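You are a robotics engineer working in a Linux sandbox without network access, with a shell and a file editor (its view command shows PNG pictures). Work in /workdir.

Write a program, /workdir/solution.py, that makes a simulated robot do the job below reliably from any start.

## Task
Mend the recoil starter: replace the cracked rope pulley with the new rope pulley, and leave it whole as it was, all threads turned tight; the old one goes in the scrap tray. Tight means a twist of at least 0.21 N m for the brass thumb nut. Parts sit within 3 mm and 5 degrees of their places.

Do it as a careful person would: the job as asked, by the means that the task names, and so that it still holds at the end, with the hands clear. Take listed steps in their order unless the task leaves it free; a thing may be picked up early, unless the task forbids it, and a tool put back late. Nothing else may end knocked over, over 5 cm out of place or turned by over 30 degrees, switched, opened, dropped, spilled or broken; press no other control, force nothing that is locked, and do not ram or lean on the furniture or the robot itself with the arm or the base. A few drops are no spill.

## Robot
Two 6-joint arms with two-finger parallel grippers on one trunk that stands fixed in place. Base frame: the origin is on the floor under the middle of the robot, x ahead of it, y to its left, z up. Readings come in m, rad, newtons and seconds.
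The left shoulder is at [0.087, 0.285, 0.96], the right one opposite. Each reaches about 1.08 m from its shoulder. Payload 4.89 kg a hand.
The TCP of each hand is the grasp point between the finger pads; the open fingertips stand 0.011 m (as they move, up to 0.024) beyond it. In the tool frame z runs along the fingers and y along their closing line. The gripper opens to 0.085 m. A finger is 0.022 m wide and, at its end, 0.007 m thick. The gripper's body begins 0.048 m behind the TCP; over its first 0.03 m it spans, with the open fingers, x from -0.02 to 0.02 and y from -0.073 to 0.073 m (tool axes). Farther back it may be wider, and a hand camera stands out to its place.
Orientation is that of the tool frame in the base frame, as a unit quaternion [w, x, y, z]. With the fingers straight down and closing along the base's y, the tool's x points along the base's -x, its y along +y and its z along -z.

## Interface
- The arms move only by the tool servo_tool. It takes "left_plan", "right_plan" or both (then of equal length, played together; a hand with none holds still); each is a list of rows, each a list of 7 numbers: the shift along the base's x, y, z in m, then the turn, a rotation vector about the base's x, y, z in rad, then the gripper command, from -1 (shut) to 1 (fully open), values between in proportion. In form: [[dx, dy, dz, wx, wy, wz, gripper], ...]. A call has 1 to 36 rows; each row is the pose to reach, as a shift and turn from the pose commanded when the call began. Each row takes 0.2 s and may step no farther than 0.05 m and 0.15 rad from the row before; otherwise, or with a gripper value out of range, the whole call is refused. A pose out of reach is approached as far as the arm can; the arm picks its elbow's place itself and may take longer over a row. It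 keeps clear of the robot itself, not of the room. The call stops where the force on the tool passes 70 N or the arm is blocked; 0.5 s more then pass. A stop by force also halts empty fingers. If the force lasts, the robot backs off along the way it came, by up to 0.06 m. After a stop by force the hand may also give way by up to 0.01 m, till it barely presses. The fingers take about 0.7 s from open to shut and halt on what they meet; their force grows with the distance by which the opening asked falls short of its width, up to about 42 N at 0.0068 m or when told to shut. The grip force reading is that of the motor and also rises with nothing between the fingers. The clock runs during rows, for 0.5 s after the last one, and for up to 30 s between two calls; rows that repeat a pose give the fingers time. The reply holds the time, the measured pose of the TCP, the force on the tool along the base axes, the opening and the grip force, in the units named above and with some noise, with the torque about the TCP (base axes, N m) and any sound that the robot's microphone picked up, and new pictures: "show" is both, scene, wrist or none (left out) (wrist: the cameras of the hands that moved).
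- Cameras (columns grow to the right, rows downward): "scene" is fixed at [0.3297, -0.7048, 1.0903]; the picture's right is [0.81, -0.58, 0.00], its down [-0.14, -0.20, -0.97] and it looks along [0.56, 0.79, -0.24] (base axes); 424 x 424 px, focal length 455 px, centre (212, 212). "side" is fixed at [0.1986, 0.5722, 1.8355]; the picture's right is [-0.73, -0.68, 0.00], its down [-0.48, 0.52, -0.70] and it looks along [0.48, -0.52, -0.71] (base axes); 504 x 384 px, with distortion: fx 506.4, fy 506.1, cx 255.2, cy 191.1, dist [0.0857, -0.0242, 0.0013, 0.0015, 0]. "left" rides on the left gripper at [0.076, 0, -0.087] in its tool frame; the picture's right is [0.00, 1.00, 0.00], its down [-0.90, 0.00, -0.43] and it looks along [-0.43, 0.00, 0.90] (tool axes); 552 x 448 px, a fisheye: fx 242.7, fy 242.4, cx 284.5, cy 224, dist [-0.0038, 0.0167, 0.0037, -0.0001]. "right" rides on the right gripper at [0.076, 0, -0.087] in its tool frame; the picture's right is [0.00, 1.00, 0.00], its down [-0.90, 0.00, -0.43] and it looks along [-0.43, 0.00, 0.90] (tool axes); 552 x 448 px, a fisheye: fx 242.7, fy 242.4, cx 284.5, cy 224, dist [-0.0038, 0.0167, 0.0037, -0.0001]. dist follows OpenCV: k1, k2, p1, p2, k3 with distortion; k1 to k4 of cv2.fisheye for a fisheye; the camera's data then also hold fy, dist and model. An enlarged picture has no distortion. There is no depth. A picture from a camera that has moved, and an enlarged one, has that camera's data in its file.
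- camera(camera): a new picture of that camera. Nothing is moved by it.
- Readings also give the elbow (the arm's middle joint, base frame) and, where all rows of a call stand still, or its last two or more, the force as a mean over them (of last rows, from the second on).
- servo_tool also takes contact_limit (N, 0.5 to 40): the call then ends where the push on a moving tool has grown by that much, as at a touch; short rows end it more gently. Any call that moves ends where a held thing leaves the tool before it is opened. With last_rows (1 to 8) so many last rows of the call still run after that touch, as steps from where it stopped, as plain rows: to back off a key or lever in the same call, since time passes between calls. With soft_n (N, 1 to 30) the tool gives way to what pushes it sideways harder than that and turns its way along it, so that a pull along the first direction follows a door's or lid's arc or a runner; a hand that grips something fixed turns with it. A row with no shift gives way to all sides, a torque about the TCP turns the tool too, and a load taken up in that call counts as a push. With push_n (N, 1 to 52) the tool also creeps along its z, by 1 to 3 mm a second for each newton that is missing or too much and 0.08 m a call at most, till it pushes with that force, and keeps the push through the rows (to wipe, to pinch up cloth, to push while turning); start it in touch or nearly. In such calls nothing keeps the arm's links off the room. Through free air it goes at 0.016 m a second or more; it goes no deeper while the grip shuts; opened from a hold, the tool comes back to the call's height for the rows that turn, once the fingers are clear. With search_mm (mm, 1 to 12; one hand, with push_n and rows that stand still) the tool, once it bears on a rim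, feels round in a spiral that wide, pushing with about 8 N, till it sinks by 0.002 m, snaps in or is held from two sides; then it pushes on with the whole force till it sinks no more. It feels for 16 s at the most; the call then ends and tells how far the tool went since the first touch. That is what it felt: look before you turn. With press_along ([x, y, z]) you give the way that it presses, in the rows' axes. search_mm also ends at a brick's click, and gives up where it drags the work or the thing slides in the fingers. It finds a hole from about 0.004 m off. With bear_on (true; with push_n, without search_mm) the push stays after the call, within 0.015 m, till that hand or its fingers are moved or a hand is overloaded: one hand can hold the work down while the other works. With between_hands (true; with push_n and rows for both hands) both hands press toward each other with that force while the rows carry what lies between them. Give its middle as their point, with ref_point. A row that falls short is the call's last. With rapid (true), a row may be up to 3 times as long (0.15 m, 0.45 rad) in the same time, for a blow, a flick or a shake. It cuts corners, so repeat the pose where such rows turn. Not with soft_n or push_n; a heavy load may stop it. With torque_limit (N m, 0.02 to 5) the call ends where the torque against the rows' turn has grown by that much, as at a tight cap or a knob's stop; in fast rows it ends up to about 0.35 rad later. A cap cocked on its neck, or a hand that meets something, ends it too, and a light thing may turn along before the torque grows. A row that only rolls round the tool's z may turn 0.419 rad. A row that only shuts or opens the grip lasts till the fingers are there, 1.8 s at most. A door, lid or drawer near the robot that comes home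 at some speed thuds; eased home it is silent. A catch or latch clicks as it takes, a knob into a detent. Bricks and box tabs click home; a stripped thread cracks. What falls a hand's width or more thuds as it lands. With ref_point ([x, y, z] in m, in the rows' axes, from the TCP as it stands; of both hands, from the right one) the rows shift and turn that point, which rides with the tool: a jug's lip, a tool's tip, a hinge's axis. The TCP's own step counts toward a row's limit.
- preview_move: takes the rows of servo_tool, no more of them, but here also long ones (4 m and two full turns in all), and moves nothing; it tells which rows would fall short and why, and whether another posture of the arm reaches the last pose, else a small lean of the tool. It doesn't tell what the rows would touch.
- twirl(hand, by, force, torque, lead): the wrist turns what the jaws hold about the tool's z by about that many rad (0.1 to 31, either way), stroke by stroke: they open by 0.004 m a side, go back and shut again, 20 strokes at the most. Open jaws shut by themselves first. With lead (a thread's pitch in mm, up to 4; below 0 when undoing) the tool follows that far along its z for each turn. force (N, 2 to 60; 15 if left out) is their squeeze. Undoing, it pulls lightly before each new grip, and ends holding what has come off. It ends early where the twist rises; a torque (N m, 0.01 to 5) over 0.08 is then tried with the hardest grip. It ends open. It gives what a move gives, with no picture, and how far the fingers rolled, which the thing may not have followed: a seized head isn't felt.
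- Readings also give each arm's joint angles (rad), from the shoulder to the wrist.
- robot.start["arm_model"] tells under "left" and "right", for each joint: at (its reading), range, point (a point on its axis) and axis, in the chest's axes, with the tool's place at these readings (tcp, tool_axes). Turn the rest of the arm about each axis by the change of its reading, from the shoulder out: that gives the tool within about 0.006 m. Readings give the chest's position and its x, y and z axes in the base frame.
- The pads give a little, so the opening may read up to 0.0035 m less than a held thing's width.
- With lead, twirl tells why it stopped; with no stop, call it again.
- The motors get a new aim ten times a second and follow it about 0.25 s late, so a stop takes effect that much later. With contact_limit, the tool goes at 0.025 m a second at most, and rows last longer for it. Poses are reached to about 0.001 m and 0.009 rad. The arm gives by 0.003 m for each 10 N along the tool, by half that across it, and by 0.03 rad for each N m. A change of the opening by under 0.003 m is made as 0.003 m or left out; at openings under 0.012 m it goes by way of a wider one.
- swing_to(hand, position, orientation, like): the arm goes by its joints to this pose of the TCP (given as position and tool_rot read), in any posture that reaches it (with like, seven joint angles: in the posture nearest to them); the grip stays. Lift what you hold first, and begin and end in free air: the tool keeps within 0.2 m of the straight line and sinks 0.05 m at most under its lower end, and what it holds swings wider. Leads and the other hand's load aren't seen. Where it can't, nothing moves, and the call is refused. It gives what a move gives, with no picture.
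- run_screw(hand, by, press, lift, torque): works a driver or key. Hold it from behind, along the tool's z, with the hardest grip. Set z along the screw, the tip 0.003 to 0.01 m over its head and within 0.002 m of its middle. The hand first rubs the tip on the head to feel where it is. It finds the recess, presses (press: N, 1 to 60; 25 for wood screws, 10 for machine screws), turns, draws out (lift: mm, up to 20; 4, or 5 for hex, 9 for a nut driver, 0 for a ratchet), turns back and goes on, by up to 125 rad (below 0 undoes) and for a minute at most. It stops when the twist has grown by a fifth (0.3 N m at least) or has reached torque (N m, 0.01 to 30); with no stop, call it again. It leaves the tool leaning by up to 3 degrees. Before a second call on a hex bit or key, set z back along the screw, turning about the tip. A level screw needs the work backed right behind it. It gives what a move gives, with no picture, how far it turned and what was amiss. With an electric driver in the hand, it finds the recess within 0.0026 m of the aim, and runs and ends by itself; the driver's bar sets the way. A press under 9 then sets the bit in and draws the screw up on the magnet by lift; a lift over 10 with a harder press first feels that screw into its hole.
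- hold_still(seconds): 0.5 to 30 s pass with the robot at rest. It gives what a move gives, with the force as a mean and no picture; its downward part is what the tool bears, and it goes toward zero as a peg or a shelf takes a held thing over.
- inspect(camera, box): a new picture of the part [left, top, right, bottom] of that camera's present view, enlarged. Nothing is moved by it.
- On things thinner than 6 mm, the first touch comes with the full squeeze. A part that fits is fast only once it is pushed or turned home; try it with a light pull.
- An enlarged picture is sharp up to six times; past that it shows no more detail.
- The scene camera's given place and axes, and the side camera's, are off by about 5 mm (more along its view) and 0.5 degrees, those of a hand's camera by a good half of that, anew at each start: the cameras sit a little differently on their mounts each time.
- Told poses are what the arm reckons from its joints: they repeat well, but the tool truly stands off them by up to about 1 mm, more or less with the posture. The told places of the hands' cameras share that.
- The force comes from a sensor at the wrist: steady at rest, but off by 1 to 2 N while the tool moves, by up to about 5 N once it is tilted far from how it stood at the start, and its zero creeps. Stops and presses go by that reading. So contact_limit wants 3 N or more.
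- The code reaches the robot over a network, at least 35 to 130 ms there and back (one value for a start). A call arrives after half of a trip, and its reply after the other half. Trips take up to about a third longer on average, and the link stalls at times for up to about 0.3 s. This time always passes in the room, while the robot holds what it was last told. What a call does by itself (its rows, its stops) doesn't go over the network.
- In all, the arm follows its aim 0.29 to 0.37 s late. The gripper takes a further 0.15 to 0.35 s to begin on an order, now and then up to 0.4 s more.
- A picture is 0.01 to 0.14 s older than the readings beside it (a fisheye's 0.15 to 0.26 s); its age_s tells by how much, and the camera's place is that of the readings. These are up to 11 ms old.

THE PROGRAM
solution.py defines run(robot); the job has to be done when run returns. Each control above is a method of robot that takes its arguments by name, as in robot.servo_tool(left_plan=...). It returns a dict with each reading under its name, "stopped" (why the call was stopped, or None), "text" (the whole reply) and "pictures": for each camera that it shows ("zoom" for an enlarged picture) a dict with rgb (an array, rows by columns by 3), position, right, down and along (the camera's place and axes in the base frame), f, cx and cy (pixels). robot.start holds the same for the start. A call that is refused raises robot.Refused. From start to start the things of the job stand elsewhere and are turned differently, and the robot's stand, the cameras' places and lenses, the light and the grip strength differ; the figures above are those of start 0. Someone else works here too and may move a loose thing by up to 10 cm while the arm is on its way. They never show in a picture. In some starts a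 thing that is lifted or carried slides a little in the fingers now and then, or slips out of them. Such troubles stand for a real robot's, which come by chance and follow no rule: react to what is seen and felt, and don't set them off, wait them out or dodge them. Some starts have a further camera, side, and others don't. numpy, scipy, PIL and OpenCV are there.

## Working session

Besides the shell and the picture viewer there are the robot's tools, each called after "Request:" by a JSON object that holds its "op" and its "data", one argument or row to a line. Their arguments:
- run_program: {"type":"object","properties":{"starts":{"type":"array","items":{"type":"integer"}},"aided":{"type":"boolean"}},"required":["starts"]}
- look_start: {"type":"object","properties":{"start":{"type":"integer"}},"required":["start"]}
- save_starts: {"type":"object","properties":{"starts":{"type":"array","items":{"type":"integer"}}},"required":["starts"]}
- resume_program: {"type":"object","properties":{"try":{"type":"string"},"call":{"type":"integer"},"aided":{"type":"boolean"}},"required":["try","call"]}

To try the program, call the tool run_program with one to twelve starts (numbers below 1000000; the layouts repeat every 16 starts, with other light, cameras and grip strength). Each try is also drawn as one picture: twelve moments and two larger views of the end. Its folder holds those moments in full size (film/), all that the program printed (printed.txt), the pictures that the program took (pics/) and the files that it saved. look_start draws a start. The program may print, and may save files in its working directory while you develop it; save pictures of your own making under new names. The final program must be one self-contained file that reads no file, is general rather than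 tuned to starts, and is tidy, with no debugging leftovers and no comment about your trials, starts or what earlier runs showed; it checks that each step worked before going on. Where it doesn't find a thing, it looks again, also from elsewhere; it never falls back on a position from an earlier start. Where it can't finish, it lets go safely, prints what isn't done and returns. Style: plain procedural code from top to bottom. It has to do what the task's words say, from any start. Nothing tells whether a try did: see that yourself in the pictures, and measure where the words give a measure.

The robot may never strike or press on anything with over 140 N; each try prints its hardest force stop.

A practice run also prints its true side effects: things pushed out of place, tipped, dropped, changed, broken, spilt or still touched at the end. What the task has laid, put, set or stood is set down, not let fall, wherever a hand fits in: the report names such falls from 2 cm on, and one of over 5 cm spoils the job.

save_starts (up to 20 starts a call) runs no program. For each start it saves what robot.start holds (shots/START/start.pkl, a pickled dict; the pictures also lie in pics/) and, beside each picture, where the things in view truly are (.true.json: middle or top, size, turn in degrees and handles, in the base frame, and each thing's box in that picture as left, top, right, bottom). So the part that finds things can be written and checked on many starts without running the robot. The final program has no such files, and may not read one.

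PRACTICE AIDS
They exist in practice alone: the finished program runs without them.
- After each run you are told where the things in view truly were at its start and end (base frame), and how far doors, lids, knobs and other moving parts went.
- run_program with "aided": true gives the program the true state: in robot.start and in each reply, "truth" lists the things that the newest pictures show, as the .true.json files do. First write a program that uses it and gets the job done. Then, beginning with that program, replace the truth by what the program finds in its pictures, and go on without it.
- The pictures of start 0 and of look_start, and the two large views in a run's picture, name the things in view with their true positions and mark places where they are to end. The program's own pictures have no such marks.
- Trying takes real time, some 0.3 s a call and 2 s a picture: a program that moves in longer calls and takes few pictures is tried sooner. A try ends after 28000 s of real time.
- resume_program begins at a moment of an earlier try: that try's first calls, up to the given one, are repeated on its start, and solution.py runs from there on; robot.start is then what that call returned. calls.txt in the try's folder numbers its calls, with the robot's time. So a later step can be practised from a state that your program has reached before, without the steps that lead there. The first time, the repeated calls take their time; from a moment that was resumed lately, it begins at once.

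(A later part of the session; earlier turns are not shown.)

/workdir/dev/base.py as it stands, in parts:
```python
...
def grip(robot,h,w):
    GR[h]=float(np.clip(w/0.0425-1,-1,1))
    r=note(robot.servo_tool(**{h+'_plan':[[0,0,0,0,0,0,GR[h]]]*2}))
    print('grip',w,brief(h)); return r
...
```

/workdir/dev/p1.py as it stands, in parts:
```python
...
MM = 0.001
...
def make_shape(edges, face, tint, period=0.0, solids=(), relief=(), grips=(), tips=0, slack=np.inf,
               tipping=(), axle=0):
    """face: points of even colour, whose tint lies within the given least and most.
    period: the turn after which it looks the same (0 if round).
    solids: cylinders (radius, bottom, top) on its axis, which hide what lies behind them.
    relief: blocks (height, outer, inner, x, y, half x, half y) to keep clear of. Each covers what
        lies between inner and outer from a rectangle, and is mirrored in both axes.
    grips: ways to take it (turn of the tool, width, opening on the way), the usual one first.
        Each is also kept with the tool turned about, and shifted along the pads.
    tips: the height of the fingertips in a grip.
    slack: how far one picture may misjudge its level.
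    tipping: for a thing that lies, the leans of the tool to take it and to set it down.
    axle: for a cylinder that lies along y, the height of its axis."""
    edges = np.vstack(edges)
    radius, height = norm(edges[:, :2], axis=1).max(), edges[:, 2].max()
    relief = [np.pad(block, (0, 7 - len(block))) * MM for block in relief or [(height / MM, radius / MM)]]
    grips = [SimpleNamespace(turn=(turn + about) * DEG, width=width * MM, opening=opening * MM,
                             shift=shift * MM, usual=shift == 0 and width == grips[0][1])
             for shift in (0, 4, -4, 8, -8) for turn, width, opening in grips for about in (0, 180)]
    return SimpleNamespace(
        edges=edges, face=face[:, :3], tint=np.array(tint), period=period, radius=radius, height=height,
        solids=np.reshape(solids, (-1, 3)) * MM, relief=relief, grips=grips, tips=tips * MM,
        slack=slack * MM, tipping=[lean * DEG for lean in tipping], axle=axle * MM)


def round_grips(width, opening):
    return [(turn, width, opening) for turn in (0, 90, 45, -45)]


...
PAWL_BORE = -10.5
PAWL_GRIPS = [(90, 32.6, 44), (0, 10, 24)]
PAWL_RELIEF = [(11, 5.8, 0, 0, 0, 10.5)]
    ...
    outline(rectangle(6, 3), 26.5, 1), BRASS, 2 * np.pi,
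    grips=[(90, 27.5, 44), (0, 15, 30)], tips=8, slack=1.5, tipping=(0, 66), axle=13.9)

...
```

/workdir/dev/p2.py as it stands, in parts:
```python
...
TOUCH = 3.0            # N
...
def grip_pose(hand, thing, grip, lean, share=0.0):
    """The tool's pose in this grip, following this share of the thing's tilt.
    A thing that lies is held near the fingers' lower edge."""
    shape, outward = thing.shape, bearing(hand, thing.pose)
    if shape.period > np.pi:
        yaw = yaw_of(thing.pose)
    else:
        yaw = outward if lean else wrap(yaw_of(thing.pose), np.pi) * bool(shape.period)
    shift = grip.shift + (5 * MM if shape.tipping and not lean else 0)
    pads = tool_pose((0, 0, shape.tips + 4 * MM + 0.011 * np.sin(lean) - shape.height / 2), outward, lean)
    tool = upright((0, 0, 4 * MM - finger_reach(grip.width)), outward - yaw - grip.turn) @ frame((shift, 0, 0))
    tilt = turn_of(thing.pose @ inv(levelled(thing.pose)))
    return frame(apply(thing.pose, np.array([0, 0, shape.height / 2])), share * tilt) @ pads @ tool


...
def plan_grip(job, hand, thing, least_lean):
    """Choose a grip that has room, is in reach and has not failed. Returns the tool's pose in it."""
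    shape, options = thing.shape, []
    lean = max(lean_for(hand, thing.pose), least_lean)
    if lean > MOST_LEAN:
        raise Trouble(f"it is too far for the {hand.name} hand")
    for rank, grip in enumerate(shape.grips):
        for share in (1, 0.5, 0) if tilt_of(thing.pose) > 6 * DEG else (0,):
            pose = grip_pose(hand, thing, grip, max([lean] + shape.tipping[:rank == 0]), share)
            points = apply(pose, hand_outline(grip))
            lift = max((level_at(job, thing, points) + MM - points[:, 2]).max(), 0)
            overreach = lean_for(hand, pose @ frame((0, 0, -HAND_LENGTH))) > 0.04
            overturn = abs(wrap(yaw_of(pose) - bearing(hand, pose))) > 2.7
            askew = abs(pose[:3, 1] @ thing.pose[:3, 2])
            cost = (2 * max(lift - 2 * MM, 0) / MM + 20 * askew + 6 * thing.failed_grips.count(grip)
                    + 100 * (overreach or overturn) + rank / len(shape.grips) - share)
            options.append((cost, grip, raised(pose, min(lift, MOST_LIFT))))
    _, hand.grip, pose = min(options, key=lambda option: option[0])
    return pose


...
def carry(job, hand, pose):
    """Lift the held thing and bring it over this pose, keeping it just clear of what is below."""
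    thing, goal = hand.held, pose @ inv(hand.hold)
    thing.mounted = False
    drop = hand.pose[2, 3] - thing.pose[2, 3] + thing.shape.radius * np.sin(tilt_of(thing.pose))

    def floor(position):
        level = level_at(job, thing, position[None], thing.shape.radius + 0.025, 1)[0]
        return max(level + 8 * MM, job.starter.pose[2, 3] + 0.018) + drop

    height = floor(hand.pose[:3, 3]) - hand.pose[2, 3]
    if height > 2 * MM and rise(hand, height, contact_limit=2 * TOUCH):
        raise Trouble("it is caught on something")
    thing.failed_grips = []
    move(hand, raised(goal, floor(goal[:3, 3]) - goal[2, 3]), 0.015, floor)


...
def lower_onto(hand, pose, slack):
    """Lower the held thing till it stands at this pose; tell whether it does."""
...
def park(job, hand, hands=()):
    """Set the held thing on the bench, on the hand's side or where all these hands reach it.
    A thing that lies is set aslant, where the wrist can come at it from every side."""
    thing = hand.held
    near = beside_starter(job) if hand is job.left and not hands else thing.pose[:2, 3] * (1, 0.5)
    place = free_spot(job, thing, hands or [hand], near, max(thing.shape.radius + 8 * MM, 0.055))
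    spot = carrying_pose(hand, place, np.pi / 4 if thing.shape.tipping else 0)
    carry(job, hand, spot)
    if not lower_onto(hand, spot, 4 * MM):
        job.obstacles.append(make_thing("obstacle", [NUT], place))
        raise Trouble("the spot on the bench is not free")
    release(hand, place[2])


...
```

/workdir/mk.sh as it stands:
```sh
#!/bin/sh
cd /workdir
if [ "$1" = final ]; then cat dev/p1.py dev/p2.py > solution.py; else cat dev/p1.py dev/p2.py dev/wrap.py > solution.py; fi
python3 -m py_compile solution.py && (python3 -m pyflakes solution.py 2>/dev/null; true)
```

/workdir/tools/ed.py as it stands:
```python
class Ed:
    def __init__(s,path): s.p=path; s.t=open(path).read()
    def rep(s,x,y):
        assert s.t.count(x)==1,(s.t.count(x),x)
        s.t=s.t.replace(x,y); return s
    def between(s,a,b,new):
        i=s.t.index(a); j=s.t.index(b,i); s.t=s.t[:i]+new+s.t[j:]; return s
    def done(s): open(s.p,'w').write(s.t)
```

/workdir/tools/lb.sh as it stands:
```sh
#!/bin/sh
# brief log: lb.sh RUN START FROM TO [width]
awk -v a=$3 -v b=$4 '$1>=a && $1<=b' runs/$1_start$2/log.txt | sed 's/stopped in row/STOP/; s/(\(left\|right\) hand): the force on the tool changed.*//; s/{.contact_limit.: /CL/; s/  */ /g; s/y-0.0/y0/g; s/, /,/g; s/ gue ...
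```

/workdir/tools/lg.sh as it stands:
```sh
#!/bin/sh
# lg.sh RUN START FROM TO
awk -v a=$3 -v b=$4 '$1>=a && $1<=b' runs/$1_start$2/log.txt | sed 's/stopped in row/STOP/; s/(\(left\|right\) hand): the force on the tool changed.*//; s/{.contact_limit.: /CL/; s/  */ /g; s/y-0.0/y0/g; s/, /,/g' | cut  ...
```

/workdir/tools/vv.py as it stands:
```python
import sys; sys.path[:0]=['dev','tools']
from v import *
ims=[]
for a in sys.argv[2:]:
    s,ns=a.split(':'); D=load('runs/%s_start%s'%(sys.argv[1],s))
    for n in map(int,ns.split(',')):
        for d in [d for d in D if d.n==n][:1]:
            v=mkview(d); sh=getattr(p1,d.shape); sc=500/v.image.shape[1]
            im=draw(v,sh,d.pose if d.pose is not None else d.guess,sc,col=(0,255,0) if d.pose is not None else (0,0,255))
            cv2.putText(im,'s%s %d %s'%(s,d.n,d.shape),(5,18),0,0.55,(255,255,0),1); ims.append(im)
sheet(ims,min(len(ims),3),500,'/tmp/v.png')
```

```bash
cd /workdir && export OMP_NUM_THREADS=1 && awk '$1==318 || $1==325' runs/029_start20/log.txt | cut -c1-260; n=$(grep "caught" runs/029_start20/log.txt | head -1 | awk '{print $1}'); tools/lg.sh 029 20 $((n-4)) $((n+1)) | cut -c1-170 | head -12; n=$(grep "INJECTED DROP far" runs/029_start17/log.txt | tail -1 | awk '{print $1}'); tools/lb.sh 029 17 $n $((n+100)) 150 | grep -v "> take\|> search\|TROUBLE take\|> close_on" | sed 's/ (846 204 79[0-9] y-15[0-9] t0)//' | uniq -f1 | head -60
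```

```text
318  605.7    . l (974.3 308.9 781.3 y-103.2 t4.8) w23.7 F [0.6, 0.2, 0.6] Tz -0.02 j-1.83 {'contact_limit': 3.0} stopped in row 10 (left hand): the force on the tool changed by as much as was asked; the commanded pose now l 
325  616.5    . l (974.2 309.4 776.7 y76.6 t4.9) w23.7 F [0.9, -0.3, 0.2] Tz -0.04 j1.31 {'contact_limit': 3.0} stopped in row 10 (left hand): the force on the tool changed by as much as was asked; the commanded pose now l 
471 879.2 . l (855.7 292.1 804.9 y-0.2 t0.4) w80.7 F [0.2,-0.1,0.1] Tz 0.02 j-0.01 CL3.0} 
472 879.2 locate OLD_PULLEY guess (855.5 292.1 765.7 y-0.4 t0.0) -> (855.3 291.8 765.7 y-0.3 t0.0) s0.78 true (855 291 766 y-90 t0)
473 880.8 . l (855.8 292.1 804.9 y-0.2 t0.3) w80.7 F [0.2,0.1,0.0] Tz 0.01 j-0.01 
473 880.8 > close_on left cracked pulley
474 883.0 . l (855.6 291.2 804.1 y-0.2 t0.3) w58.0 F [-0.5,-2.8,-0.1] Tz 0.03 j-0.01 
474 883.0 > carry left 
475 884.1 . l (855.2 291.0 804.9 y-0.2 t0.3) w58.0 F [0.2,-0.3,-0.3] Tz -0.02 j-0.01 CL6.0} STOP 1 
475 884.1 ! TROUBLE carry it is caught on something
475 884.1 > free_hand left
475 884.1 > park left
475 884.1 > carry left 
476 888.1 . l (855.3 292.2 878.0 y-0.2 t0.3) w58.0 F [0.2,-0.2,-1.8] Tz -0.03 j-0.01 CL6.0} 
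433 !! INJECTED DROP far pawl row 11 of 20
435 ! TROUBLE carry dropped for the test
441 recognise PAWL_ON_SIDE(848.2 305.9 724.6 y91.9 t0.0)s0.67 true (840 302 736 y84 t90) (845 203 797 y-151 t0)
443 recognise PAWL_ON_SIDE(838.8 300.7 745.8 y83.6 t17.8)s0.91 true (840 302 736 y84 t90) (845 203 797 y-151 t0)
443 plan PAWL_ON_SIDE turn 0 w10 shift 0 (838.5 303.8 771.6 y83.6 t17.8)
446 locate PAWL_ON_SIDE -> (839.7 299.7 747.5 y84.3 t17.8) s0.94 true (840 302 736 y84 t90)
446 plan PAWL_ON_SIDE turn 270 w33 shift 0 (834.9 307.6 772.1 y-6.1 t17.8)
451 . l (835.0 306.6 769.1 y-6.0 t17.5) w44.3 F [-0.5,-1.0,0.6] j-0.23 CL3.0} STOP 4 
452 locate PAWL_ON_SIDE -> (840.0 300.8 742.1 y83.4 t17.8) s0.77 true (840 302 736 y84 t90)
454 . l (835.8 308.7 772.8 y-6.9 t18.2) w24.8 F [-2.4,0.0,9.2] j-0.25 
455 ! TROUBLE close_on the fingers did not close on it properly
460 recognise PAWL_ON_SIDE(852.8 303.3 723.7 y90.7 t17.6)s0.76 true (841 303 736 y86 t90) (845 203 797 y-151 t0)
462 recognise PAWL_ON_SIDE(840.0 302.8 745.2 y85.2 t15.3)s0.91 true (841 303 736 y86 t90) (845 203 797 y-151 t0)
462 plan PAWL_ON_SIDE turn 0 w10 shift 0 (839.6 304.7 771.1 y85.2 t15.3)
465 locate PAWL_ON_SIDE -> (840.5 302.0 745.4 y85.8 t15.3) s0.93 true (841 303 736 y86 t90)
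465 plan PAWL_ON_SIDE turn 0 w10 shift 0 (840.1 303.9 771.3 y85.8 t15.3)
469 . l (840.3 302.6 767.5 y86.0 t15.4) w23.8 F [-0.5,-0.6,0.7] j1.39 CL3.0} STOP 6 
470 locate PAWL_ON_SIDE -> (840.9 301.0 745.7 y86.0 t15.3) s0.75 true (841 303 736 y86 t90)
472 . l (840.5 302.0 767.9 y85.9 t15.5) w10.8 F [-0.2,-0.2,2.7] j1.39 
472 > tip_over left
472 > park left
475 locate PAWL_ON_SIDE -> (771.2 444.6 769.0 y45.0 t0.2) s0.66 true (772 446 764 y45 t91)
477 . l (768.1 441.2 764.8 y45.4 t0.1) w10.8 F [0.1,-0.5,0.5] j0.57 CL3.0} STOP 4 
480 locate PAWL_ON_SIDE -> (771.2 444.3 744.9 y45.5 t0.0) s0.84 true (773 446 738 y46 t90)
483 recognise PAWL_ON_SIDE(776.8 446.8 732.7 y45.2 t0.0)s0.73 true (773 446 738 y46 t90) (845 203 797 y-151 t0)
485 recognise PAWL_ON_SIDE(772.0 446.5 742.6 y45.1 t0.0)s0.91 true (773 446 738 y46 t90) (845 203 797 y-151 t0)
488 locate PAWL_ON_SIDE -> (772.9 446.2 739.3 y45.5 t0.0) s0.92 true (773 446 738 y46 t90)
492 . l (776.5 442.3 762.1 y135.8 t0.0) w43.6 F [-0.1,-0.5,0.5] j2.15 CL3.0} STOP 4 
493 locate PAWL_ON_SIDE -> (772.6 446.4 739.3 y45.6 t0.0) s0.85 true (773 446 738 y46 t90)
495 . l (776.2 443.6 763.6 y135.3 t0.0) w32.4 F [0.3,-0.4,2.6] j2.14 
495 > tip_over left
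496 . l (775.9 443.4 787.2 y135.3 t0.1) w22.0 F [0.0,-0.6,-0.9] j2.14 CL6.0} STOP 3 (left hand): the held thing left the tool; the commanded pose is n
496 ! TROUBLE carry it slipped out of the fingers
496 ! TROUBLE tip_over it slipped out of the fingers
502 recognise PAWL_ON_SIDE(800.4 406.4 729.7 y31.3 t0.0)s0.71 PAWL(778.8 407.9 759.4 y-141.2 t0.0)s0.55 true (794 407 738 y32 t90) (845 203 797 y-151 
504 recognise PAWL_ON_SIDE(793.4 407.3 743.6 y31.4 t0.0)s0.89 true (794 407 738 y32 t90) (845 203 797 y-151 t0)
507 locate PAWL_ON_SIDE -> (794.5 407.3 739.3 y31.7 t0.0) s0.93 true (794 407 738 y32 t90)
511 . l (797.1 402.9 762.0 y121.9 t0.3) w43.9 F [0.1,-0.4,1.2] j1.97 CL3.0} STOP 3 
512 locate PAWL_ON_SIDE -> (794.7 407.0 739.3 y31.8 t0.0) s0.83 true (794 407 738 y32 t90)
514 . l (797.2 403.1 763.5 y121.4 t0.3) w32.4 F [0.1,-0.2,2.5] j1.96 
514 > tip_over left
517 locate PAWL_ON_SIDE -> (759.7 469.1 763.5 y-0.1 t0.2) s0.70 true (760 468 762 y0 t90)
521 . l (760.2 484.3 759.8 y89.8 t66.2) w32.4 F [-2.0,-1.6,0.6] j0.56 CL3.0} STOP 7 
527 recognise PAWL_UPSIDE_DOWN(763.3 476.8 736.1 y-5.8 t0.0)s0.91 true (761 476 740 y-6 t180) (845 203 797 y-151 t0)
529 recognise PAWL_UPSIDE_DOWN(761.2 476.8 740.0 y-5.8 t0.0)s0.97 true (761 476 740 y-6 t180) (845 203 797 y-151 t0)
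532 locate PAWL_UPSIDE_DOWN -> (760.8 476.6 740.0 y-5.9 t0.0) s0.97 true (761 476 740 y-6 t180)
```

```bash
cd /workdir && export OMP_NUM_THREADS=1 && python3 tools/vv.py 029 20:310,315,334 28:226,228,246; tools/lg.sh 029 20 315 334 | grep " \. " | cut -c1-120
```

```text
316 601.7 . l (969.2 308.6 830.0 y-103.2 t4.8) w23.7 F [0.3,0.3,0.7] Tz -0.01 j-1.83 
317 603.0 . l (971.1 310.2 818.3 y-103.2 t4.8) w23.7 F [0.4,-0.2,0.4] Tz -0.02 j-1.83 
318 605.7 . l (974.3 308.9 781.3 y-103.2 t4.8) w23.7 F [0.6,0.2,0.6] Tz -0.02 j-1.83 CL3.0} STOP 10 
319 607.3 . l (969.7 309.6 832.7 y-103.1 t5.4) w23.7 F [0.2,0.1,0.1] Tz -0.01 j-1.83 
320 609.5 . l (969.9 310.5 832.8 y76.6 t4.8) w23.7 F [0.5,0.5,0.0] Tz -0.03 j1.31 
321 610.8 . l (969.9 310.5 833.0 y76.6 t4.7) w23.7 F [0.4,0.5,0.2] Tz -0.03 j1.31 
323 612.7 . l (970.0 310.5 833.0 y76.6 t4.7) w23.7 F [0.5,0.4,0.3] Tz -0.03 j1.31 
324 613.9 . l (970.2 309.5 813.8 y76.6 t4.7) w23.7 F [0.3,0.4,0.1] Tz -0.02 j1.31 
325 616.5 . l (974.2 309.4 776.7 y76.6 t4.9) w23.7 F [0.9,-0.3,0.2] Tz -0.04 j1.31 CL3.0} STOP 10 
326 618.0 . l (969.7 309.5 829.1 y77.1 t4.9) w23.7 F [0.5,0.1,0.2] Tz -0.04 j1.32 
327 620.2 . l (969.4 309.1 828.7 y-103.8 t4.9) w23.7 F [0.1,0.7,0.3] Tz -0.01 j-1.84 
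328 621.5 . l (969.3 313.5 828.5 y-103.2 t4.9) w23.7 F [0.3,0.0,0.4] Tz -0.01 j-1.83 
330 623.3 . l (969.3 313.5 828.5 y-103.2 t4.9) w23.7 F [0.5,-0.1,0.3] Tz -0.01 j-1.83 
331 624.6 . l (971.5 312.9 817.3 y-103.2 t4.9) w23.7 F [0.6,0.2,0.5] Tz -0.02 j-1.83 
332 627.3 . l (975.4 312.9 774.1 y-103.2 t4.9) w23.7 F [0.0,0.2,0.4] Tz 0.0 j-1.83 CL3.0} STOP 11 
333 628.4 . l (975.3 312.9 773.9 y-103.2 t4.9) w23.7 F [0.1,0.4,0.6] Tz -0.01 j-1.83 CL3.0} STOP 3 
```

View /tmp/v.png

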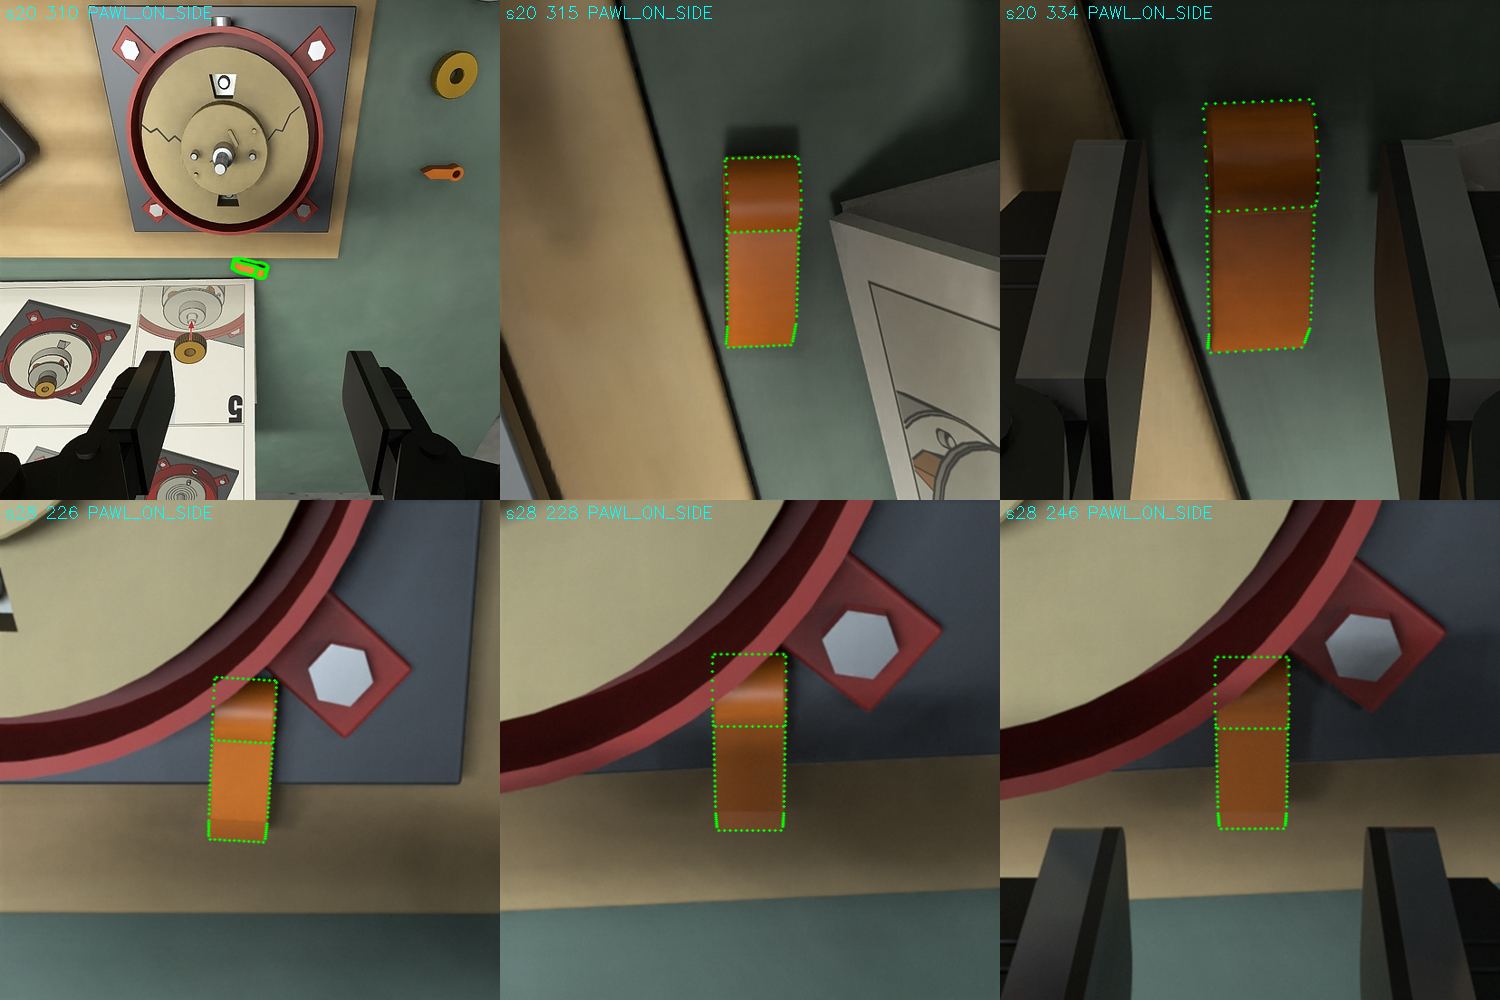

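```bash
cd /workdir && python3 - <<'E'
import sys; sys.path[:0]=['tools']
from ed import Ed
e=Ed('dev/p1.py')
e.rep('''    grips: ways to take it (turn of the tool, width, opening on the way), the usual one first.
        Each is also kept with the tool turned about, and shifted along the pads.
''','''    grips: ways to take it (turn of the tool, width, opening on the way, most shift along the pads),
        the usual one first. Each is also kept with the tool turned about.
''')
e.rep('''             for shift in (0, 4, -4, 8, -8) for turn, width, opening in grips for about in (0, 180)]
''','''             for shift in sorted(range(-16, 17, 4), key=abs)
             for turn, width, opening, most_shift in grips if abs(shift) <= most_shift for about in (0, 180)]
''')
e.rep('''(turn, width, opening) for turn in (0, 90, 45, -45)''','''(turn, width, opening, 8) for turn in (0, 90, 45, -45)''')
e.rep('''[(90, 32.6, 44), (0, 10, 24)]''','''[(90, 32.6, 44, 8), (0, 10, 20, 16)]''')
e.rep('''[(90, 27.5, 44), (0, 15, 30)]''','''[(90, 27.5, 44, 8), (0, 15, 28, 12)]''')
e.done()
e=Ed('dev/p2.py')
e.rep('''    shift = grip.shift + (5 * MM if shape.tipping and not lean else 0)''','''    shift = 5 * MM if shape.tipping and grip.usual and not lean else grip.shift''')
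e.rep('''            cost = (2 * max(lift - 2 * MM, 0) / MM + 20 * askew + 6 * thing.failed_grips.count(grip)
                    + 100 * (overreach or overturn) + rank / len(shape.grips) - share)
''','''            failures = sum((other is grip) + (other.width == grip.width) for other in thing.failed_grips)
            cost = (2 * max(lift - 2 * MM, 0) / MM + 20 * askew + 4 * failures + 100 * (overreach or overturn)
                    + rank / len(shape.grips) - share)
''')
e.rep('''contact_limit=2 * TOUCH''','''contact_limit=10''')
e.rep('''    if not lower_onto(hand, spot, 4 * MM):
        job''','''    if not lower_onto(hand, spot, 4 * MM if hand.grip.usual else 10 * MM):
        job''')
e.done()
E
sed -i 's/^_DROPS = .*/_DROPS = dict(nut=1, plate=1, pawl=0, pulley=1)/' dev/wrap.py; ./mk.sh
```

```text
(no output)
```

Request:
{"op": "run_program", "data": {
  "starts": [22,23,24,26,27,29],
  "aided": true
}}

```text
start 22: the program ran to its end; ended at 874 s after 417 calls; force stops 0; side effects: none; picture: runs/030_start22/film.png
truly, at the start (base frame, m): new rope pulley middle [0.81, -0.191, 0.766], turned 165.0 degrees; pawl middle [0.914, 0.226, 0.802], turned 28.0 degrees; pawl middle [0.896, 0.254, 0.802], turned -152.0 degrees; friction plate middle [0.905, 0.24, 0.816], turned -90.0 degrees; brass thumb nut middle [0.905, 0.24, 0.83], turned -90.0 degrees; cracked rope pulley middle [0.905, 0.24, 0.786], turned -90.0 degrees; scrap top [0.865, 0.031, 0.75], turned -179.0 degrees; starter housing middle [0.905, 0.24, 0.789], turned -90.0 degrees; scrap tray middle [0.865, 0.031, 0.759], turned -179.0 degrees; starter board middle [0.905, 0.04, 0.743], turned -90.0 degrees
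truly, at the end (base frame, m): new rope pulley middle [0.81, -0.192, 0.766], turned 165.0 degrees; pawl middle [0.829, 0.462, 0.745], turned -90.0 degrees; pawl middle [0.793, 0.398, 0.745], turned -90.0 degrees; friction plate middle [0.933, 0.409, 0.747], turned -90.0 degrees; brass thumb nut middle [0.864, 0.401, 0.747], turned -133.0 degrees; cracked rope pulley middle [0.887, 0.153, 0.793], turned -85.0 degrees; scrap top [0.865, 0.03, 0.75], turned -179.0 degrees
Trying to take off the thumb nut: dropped for the test.
Trying to take off the friction plate: dropped for the test.
Trying to lay the cracked pulley in the tray: dropped for the test.
Trying to lay the cracked pulley in the tray: the cracked pulley is nowhere to be seen.
Trying to lay the cracked pulley in the tray: the cracked pulley is nowhere to be seen.
Trying to lay the cracked pulley in the tray: the cracked pulley is nowhere to be seen.
Trying to lay the cracked pulley in the tray: the cracked pulley is nowhere to be seen.
Trying to lay the cracked pulley in the tray: the cracked pulley is nowhere to be seen.
Trying to lay the cracked pulley in the tray: the cracked pulley is nowhere to be seen.
Trying to lay the cracked pulley in the tray: the cracked pulley is nowhere to be seen.
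Not done: lay the cracked pulley in the tray; fit the new pulley; fit the near pawl; fit the far pawl; fit the friction plate; fit and tighten the thumb nut

start 23: the program ran to its end; ended at 660 s after 328 calls; force stops 3, the hardest at 93 N; side effects: none; picture: runs/030_start23/film.png
truly, at the start (base frame, m): new rope pulley middle [0.924, -0.274, 0.766], turned 18.0 degrees; pawl middle [0.864, 0.176, 0.802], turned 28.0 degrees; pawl middle [0.846, 0.204, 0.802], turned -152.0 degrees; friction plate middle [0.855, 0.19, 0.816], turned -90.0 degrees; brass thumb nut middle [0.855, 0.19, 0.83], turned -90.0 degrees; cracked rope pulley middle [0.855, 0.19, 0.786], turned -90.0 degrees; scrap top [0.942, -0.035, 0.75], turned -90.0 degrees; starter housing middle [0.855, 0.19, 0.789], turned -90.0 degrees
truly, at the end (base frame, m): new rope pulley middle [0.924, -0.274, 0.766], turned 18.0 degrees; pawl middle [0.831, 0.42, 0.745], turned -90.0 degrees; pawl middle [0.883, 0.368, 0.745], turned -90.0 degrees; friction plate middle [0.747, 0.364, 0.747], turned 165.0 degrees; brass thumb nut middle [0.816, 0.352, 0.747], turned 164.0 degrees; cracked rope pulley middle [0.821, 0.185, 0.82], turned -86.0 degrees; scrap top [0.942, -0.035, 0.75], turned -90.0 degrees
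Trying to take off the thumb nut: dropped for the test.
Trying to take off the friction plate: dropped for the test.
Trying to lay the cracked pulley in the tray: dropped for the test.
Trying to lay the cracked pulley in the tray: the cracked pulley is nowhere to be seen.
Trying to lay the cracked pulley in the tray: the right hand cannot get there.
Trying to lay the cracked pulley in the tray: the right hand cannot get there.
Trying to lay the cracked pulley in the tray: the right hand cannot get there.
Trying to lay the cracked pulley in the tray: the right hand cannot get there.
Trying to lay the cracked pulley in the tray: the left hand cannot get there.
Trying to lay the cracked pulley in the tray: the cracked pulley is nowhere to be seen.
Not done: lay the cracked pulley in the tray; fit the new pulley; fit the near pawl; fit the far pawl; fit the friction plate; fit and tighten the thumb nut

start 24: the program ran to its end; ended at 1731 s after 867 calls; force stops 0; side effects: none; picture: runs/030_start24/film.png
truly, at the start (base frame, m): new rope pulley middle [0.784, -0.172, 0.766], turned 136.0 degrees; pawl middle [0.864, 0.226, 0.802], turned 28.0 degrees; friction plate middle [0.855, 0.24, 0.816], turned -90.0 degrees; brass thumb nut middle [0.855, 0.24, 0.83], turned -90.0 degrees; cracked rope pulley middle [0.855, 0.24, 0.786], turned -90.0 degrees; scrap top [0.779, 0.031, 0.75], turned -147.0 degrees; scrap tray middle [0.779, 0.031, 0.759], turned -147.0 degrees; starter housing middle [0.855, 0.24, 0.789], turned -90.0 degrees
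truly, at the end (base frame, m): new rope pulley middle [0.853, 0.238, 0.786], turned 90.0 degrees; pawl middle [0.862, 0.224, 0.802], turned 28.0 degrees; pawl middle [0.843, 0.252, 0.802], turned -152.0 degrees; friction plate middle [0.853, 0.238, 0.816], turned -75.0 degrees; brass thumb nut middle [0.852, 0.238, 0.83], turned -3.0 degrees; cracked rope pulley middle [0.777, 0.029, 0.77], turned -90.0 degrees; scrap top [0.778, 0.029, 0.75], turned -147.0 degrees
Trying to take off the thumb nut: dropped for the test.
Trying to take off the friction plate: dropped for the test.
Trying to lay the cracked pulley in the tray: dropped for the test.
Trying to fit the new pulley: dropped for the test.
Trying to fit the friction plate: dropped for the test.
Trying to fit and tighten the thumb nut: dropped for the test.
Trying to fit and tighten the thumb nut: the thread did not catch.
Trying to fit and tighten the thumb nut: it does not run down to its seat.
Trying to fit and tighten the thumb nut: it does not run down to its seat.
Trying to fit and tighten the thumb nut: it does not run down to its seat.
Trying to fit and tighten the thumb nut: it does not run down to its seat.
Trying to fit and tighten the thumb nut: it does not run down to its seat.
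Trying to fit and tighten the thumb nut: it does not run down to its seat.
Not done: fit and tighten the thumb nut

start 26: the program ran to its end; ended at 763 s after 446 calls; force stops 0; side effects: none; picture: runs/030_start26/film.png
truly, at the start (base frame, m): new rope pulley middle [0.801, -0.216, 0.766], turned 20.0 degrees; friction plate middle [0.855, 0.19, 0.816], turned -90.0 degrees; brass thumb nut middle [0.855, 0.19, 0.83], turned -90.0 degrees; cracked rope pulley middle [0.855, 0.19, 0.786], turned -90.0 degrees; scrap top [0.865, -0.03, 0.75], turned -90.0 degrees; starter housing middle [0.855, 0.19, 0.789], turned -90.0 degrees
truly, at the end (base frame, m): 
Trying to take off the thumb nut: dropped for the test.
Trying to take off the thumb nut: it is no longer between the fingers.
Trying to take off the friction plate: dropped for the test.
Trying to lay the cracked pulley in the tray: dropped for the test.
Trying to lay the cracked pulley in the tray: it does not reach the tray's floor.
Trying to lay the cracked pulley in the tray: it does not reach the tray's floor.
Trying to lay the cracked pulley in the tray: it does not reach the tray's floor.
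Trying to lay the cracked pulley in the tray: it does not reach the tray's floor.
Trying to lay the cracked pulley in the tray: it does not reach the tray's floor.
Trying to lay the cracked pulley in the tray: it does not reach the tray's floor.
Trying to lay the cracked pulley in the tray: it does not reach the tray's floor.
Not done: lay the cracked pulley in the tray; fit the new pulley; fit the near pawl; fit the far pawl; fit the friction plate; fit and tighten the thumb nut

start 27: the program ran to its end; ended at 971 s after 523 calls; force stops 0; side effects: none; picture: runs/030_start27/film.png
truly, at the start (base frame, m): new rope pulley middle [0.831, -0.273, 0.766], turned 120.0 degrees; pawl middle [0.864, 0.176, 0.802], turned 28.0 degrees; pawl middle [0.846, 0.204, 0.802], turned -152.0 degrees; friction plate middle [0.855, 0.19, 0.816], turned -90.0 degrees; brass thumb nut middle [0.855, 0.19, 0.83], turned -90.0 degrees; cracked rope pulley middle [0.855, 0.19, 0.786], turned -90.0 degrees; scrap top [0.825, -0.022, 0.75], turned 41.0 degrees; starter housing middle [0.855, 0.19, 0.789], turned -90.0 degrees; scrap tray middle [0.825, -0.022, 0.759], turned 41.0 degrees
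truly, at the end (base frame, m): new rope pulley middle [0.855, 0.188, 0.786], turned 90.0 degrees; pawl middle [0.864, 0.174, 0.802], turned 25.0 degrees; pawl middle [0.845, 0.202, 0.802], turned -149.0 degrees; friction plate middle [0.855, 0.189, 0.816], turned -91.0 degrees; brass thumb nut middle [0.855, 0.188, 0.83], turned 166.0 degrees; cracked rope pulley middle [0.826, -0.026, 0.77], turned -95.0 degrees; scrap top [0.824, -0.024, 0.75], turned 41.0 degrees
Trying to take off the thumb nut: dropped for the test.
Trying to take off the friction plate: dropped for the test.
Trying to lay the cracked pulley in the tray: dropped for the test.
Trying to fit the new pulley: dropped for the test.
Trying to fit the friction plate: dropped for the test.
Trying to fit and tighten the thumb nut: dropped for the test.
Trying to fit and tighten the thumb nut: it sits askew in the fingers.
The starter is mended.

start 29: the program ran to its end; ended at 1033 s after 440 calls; force stops 0; side effects: none; picture: runs/030_start29/film.png
truly, at the start (base frame, m): new rope pulley middle [0.798, -0.243, 0.766], turned -92.0 degrees; pawl middle [0.846, 0.204, 0.802], turned -152.0 degrees; friction plate middle [0.855, 0.19, 0.816], turned -90.0 degrees; brass thumb nut middle [0.855, 0.19, 0.83], turned -90.0 degrees; cracked rope pulley middle [0.855, 0.19, 0.786], turned -90.0 degrees; scrap top [0.866, -0.008, 0.75], turned 99.0 degrees; starter housing middle [0.855, 0.19, 0.789], turned -90.0 degrees
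truly, at the end (base frame, m): new rope pulley middle [0.798, -0.243, 0.766], turned -92.0 degrees; pawl middle [0.865, 0.176, 0.802], turned 28.0 degrees; pawl middle [0.846, 0.203, 0.802], turned -150.0 degrees; friction plate middle [0.855, 0.238, 0.797], turned -128.0 degrees; brass thumb nut middle [0.815, 0.351, 0.747], turned 161.0 degrees; cracked rope pulley middle [0.855, 0.19, 0.786], turned -90.0 degrees; scrap top [0.866, -0.008, 0.75], turned 99.0 degrees
truly, parts that move: brown carton back bottom flap turns from 90 (shut) to 0 (open) degrees: 0 at the start, 0 to 0 on the way, 0 at the end; brown carton right wall turns from 90 (shut) to 0 (open) degrees: 2 at the start, 2 to 2 on the way, 2 at the end; brown carton back wall turns from 90 (shut) to 0 (open) degrees: 178 at the start, 178 to 178 on the way, 178 at the end; brown carton right top flap turns from 90 (shut) to 0 (open) degrees: -0 at the start, -0 to -0 on the way, -0 at the end; brown carton back top flap turns from 90 (shut) to 0 (open) degrees: 0 at the start, 0 to 0 on the way, 0 at the end
Trying to take off the thumb nut: dropped for the test.
Trying to take off the friction plate: dropped for the test.
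Trying to take off the friction plate: the friction plate is nowhere to be seen.
Trying to take off the friction plate: the friction plate is nowhere to be seen.
Trying to take off the friction plate: the friction plate is nowhere to be seen.
Trying to take off the friction plate: the friction plate is nowhere to be seen.
Trying to take off the friction plate: the friction plate is nowhere to be seen.
Trying to take off the friction plate: the friction plate is nowhere to be seen.
Trying to take off the friction plate: the friction plate is nowhere to be seen.
Not done: take off the friction plate; take off the near pawl; take off the far pawl; lay the cracked pulley in the tray; fit the new pulley; fit the near pawl; fit the far pawl; fit the friction plate; fit and tighten the thumb nut
```

```bash
cd /workdir && ls && ls runs | tail -20 && wc -l dev/*.py && cat mk.sh && cat dev/wrap.py
```

```text
__pycache__
dev
mk.sh
pics
runs
shots
solution.py
start0
tmp
tools
024_start104
025_start16
025_start21
025_start25
025_start28
026_start28
027_start28
028_start28
029_start16
029_start17
029_start18
029_start19
029_start20
029_start28
030_start22
030_start23
030_start24
030_start26
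030_start27
030_start29
    81 dev/base.py
    21 dev/e1.py
    12 dev/e2.py
    26 dev/e3.py
    38 dev/e4.py
    28 dev/e5.py
    12 dev/e6.py
   459 dev/p1.py
   368 dev/p1_v1.py
   371 dev/p1_v2.py
   437 dev/p1_v3.py
   841 dev/p2.py
   686 dev/p2_v1.py
   700 dev/p2_v2.py
   797 dev/p2_v3.py
    94 dev/wrap.py
  4971 total
#!/bin/sh
cd /workdir
if [ "$1" = final ]; then cat dev/p1.py dev/p2.py > solution.py; else cat dev/p1.py dev/p2.py dev/wrap.py > solution.py; fi
python3 -m py_compile solution.py && (python3 -m pyflakes solution.py 2>/dev/null; true)


# ======================= development logging (not part of the final file)
import pickle as _pk, time as _time, traceback as _tb, os as _os
_LOG = open("log.txt", "w"); _S = dict(t=0, n=0, truth=None, depth=0, views=0); _VIEWS = []
def _p(*a):
    _LOG.write("%3d %6.1f %s" % (_S["n"], _S["t"], " " * _S["depth"]) + " ".join(map(str, a)) + "\n"); _LOG.flush()
def _show(T):
    return "None" if T is None else "(%.1f %.1f %.1f y%.1f t%.1f)" % (*(T[:3, 3] * 1000), yaw_of(T) / DEG, min(tilt_of(T), np.pi - tilt_of(T)) / DEG)
def _name(shape):
    return [k for k, v in globals().items() if v is shape][0]
_TN = dict(NUT_ON_SIDE="brass thumb nut", NUT_UPSIDE_DOWN="brass thumb nut", PLATE_UPSIDE_DOWN="friction plate", PAWL_ON_SIDE="pawl", PAWL_UPSIDE_DOWN="pawl", NUT="brass thumb nut", PLATE="friction plate", PAWL="pawl", OLD_PULLEY="cracked rope pulley", NEW_PULLEY="new rope pulley", TRAY="scrap tray", HOUSING="starter housing", STARTER="starter housing")
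class _Spy:
    def __init__(self, robot): self._r = robot
    def __getattr__(self, k):
        f = getattr(self._r, k)
        if k in ("start", "Refused"): return f
        def g(**kw):
            reply = f(**kw); _S["n"] += 1; _S["t"] = reply.get("time_s", _S["t"]); _S["reply"] = reply
            if reply.get("truth"): _S["truth"] = reply["truth"]
            return reply
        return g
_servo = servo
def servo(hand, rows, **limits):
    try:
        if _S.get("drop") and hand.held and _S["drop"][0] <= _S["leg"] and not (len(rows) and np.any(rows[-1][3:]) and not np.any(rows[-1][:3])):
            k = int(_S["drop"][1] * (len(rows) - 2)) + 1; _S["drop"] = None
            _p("!! INJECTED DROP", hand.held.name, "row", k, "of", len(rows))
            plan = [[*map(float, r), min(hand.command + 0.45, 1) if i >= k - 2 else hand.command] for i, r in enumerate((rows + [rows[-1]] * 3)[:k + 3][:36])]
            read(hand, hand.robot.servo_tool(**{hand.name + "_plan": plan})); hand.aim = hand.pose; hand.command = plan[-1][-1]
            hand.robot.hold_still(seconds=1.5); thing = hand.held; thing.pose = hand.pose @ hand.hold; hand.held, thing.lost = None, True
            raise Trouble("dropped for the test")
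        _S["leg"] = _S.get("leg", 0) + 1
        return _servo(hand, rows, **limits)
    finally:
        r = _S["reply"]
        _p(".", hand.name[0], _show(hand.pose), "w%.1f" % (hand.width * 1000), "F", r.get(hand.name + "_force"), "Tz", hand.twist, "j%.2f" % hand.wrist, limits or "", (r.get("stopped") or "")[:110],
           [l for l in r["text"].split("\n") if "sound" in l or "heard" in l] or "")
_mv = make_view
def make_view(hand, picture):
    v = _mv(hand, picture); v.n = _S["n"]; v.truth = _S["truth"]; return v
_locate = locate
def locate(view, shape, guess, spread):
    pose = _locate(view, shape, guess, spread); name = _name(shape)
    if _S.get("quiet"): return pose
    tr = [t for t in view.truth or [] if t["name"] == _TN.get(name)]
    ref = guess if pose is None else pose
    tr = min(tr, key=lambda t: norm(np.array(t["centre"][:2]) - ref[:2, 3])) if tr else None
    _p("locate", name, "guess", _show(guess), "->", _show(pose), "s%.2f" % (score(view, shape, pose) if pose is not None else 0),
       "true (%.0f %.0f %.0f y%.0f t%.0f)" % (tr["centre"][0] * 1000, tr["centre"][1] * 1000, tr["foot_top_z"][0] * 1000, tr["yaw"], tr["tilt"]) if tr else "")
    _VIEWS.append(dict(n=view.n, png=cv2.imencode(".png", view.lens["rgb"])[1], lens={k: v for k, v in view.lens.items() if k != "rgb"}, camera=view.camera, tool=view.tool, width=view.width,
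                       held=view.held and (_name(view.held[0]), view.held[1]), shape=name, guess=guess, spread=spread, pose=pose, truth=tr))
    return pose
def _trace(name):
    f = globals()[name]
    def g(*a, **k):
        _p(">", name, *[getattr(x, "name", x if isinstance(x, str) else "") for x in a]); _S["depth"] += 1
        try: return f(*a, **k)
        except Trouble as e: _p("! TROUBLE", name, e); raise
        finally: _S["depth"] -= 1
    globals()[name] = g
_DROPS = dict(nut=1, plate=1, pawl=0, pulley=1)
_carry = carry
def carry(job, hand, pose):
    name = hand.held.name; seen = _S.setdefault("seen", {}); key = (name, _S.get("step"))
    if key not in seen and _DROPS.get(name.split()[-1], 0) > _S["rng"].random():
        _S["drop"] = (1, _S["rng"].random() * 0.6) if _S["rng"].random() < 0.7 else (0, 0.99)
    seen[key] = 1; _S["leg"] = 0
    try: return _carry(job, hand, pose)
    finally: _S["drop"] = None
_persist = persist
def persist(job, name, *a):
    _S["step"] = name; return _persist(job, name, *a)
_recognise = recognise
def recognise(job, view, thing, *a):
    _S["quiet"] = True; ways = _recognise(job, view, thing, *a); _S["quiet"] = False
    tr = [t for t in view.truth or [] if t["name"] == _TN.get(_name(thing.shape))]
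    s, shape, pose = ways[0] if ways else (0, thing.shape, None)
    _p("recognise", *[_name(w[1]) + _show(w[2]) + "s%.2f" % w[0] for w in ways], "true", *["(%.0f %.0f %.0f y%.0f t%.0f)" % (t["centre"][0] * 1000, t["centre"][1] * 1000, t["foot_top_z"][0] * 1000, t["yaw"], t["tilt"]) for t in tr])
    _VIEWS.append(dict(n=view.n, png=cv2.imencode(".png", view.lens["rgb"])[1], lens={k: v for k, v in view.lens.items() if k != "rgb"}, camera=view.camera, tool=view.tool, width=view.width,
                       held=None, shape=_name(shape), guess=a[0][0][0], spread=a[0][0][1], pose=pose, truth=min(tr, key=lambda t: norm(np.array(t["centre"][:2]) - (thing.pose if pose is None else pose)[:2, 3])) if tr else None, wide=True))
    return ways
_plan = plan_grip
def plan_grip(job, hand, thing, *a):
    pose = _plan(job, hand, thing, *a); g = hand.grip
    if g is not thing.shape.grips[0] or tilt_of(thing.pose) > 6 * DEG: _p("plan", _name(thing.shape), "turn %.0f w%.0f shift %.0f" % (g.turn / DEG, g.width / MM, g.shift / MM), _show(pose))
    return pose
for _n in "persist search calibrate map_bench reach_for close_on park release hand_over slide_on tighten start_thread carry free_hand lower_onto tip_over take".split(): _trace(_n)
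_run = run
def run(robot):
    _S["rng"] = np.random.default_rng(int(abs(robot.start["left_position"][0]) * 1e4 + robot.start["pictures"]["left"]["rgb"].sum() % 1000))
    try: _run(_Spy(robot))
    except Exception: _p(_tb.format_exc()); raise
    finally: _pk.dump(_VIEWS, open("views.pkl", "wb"))
```

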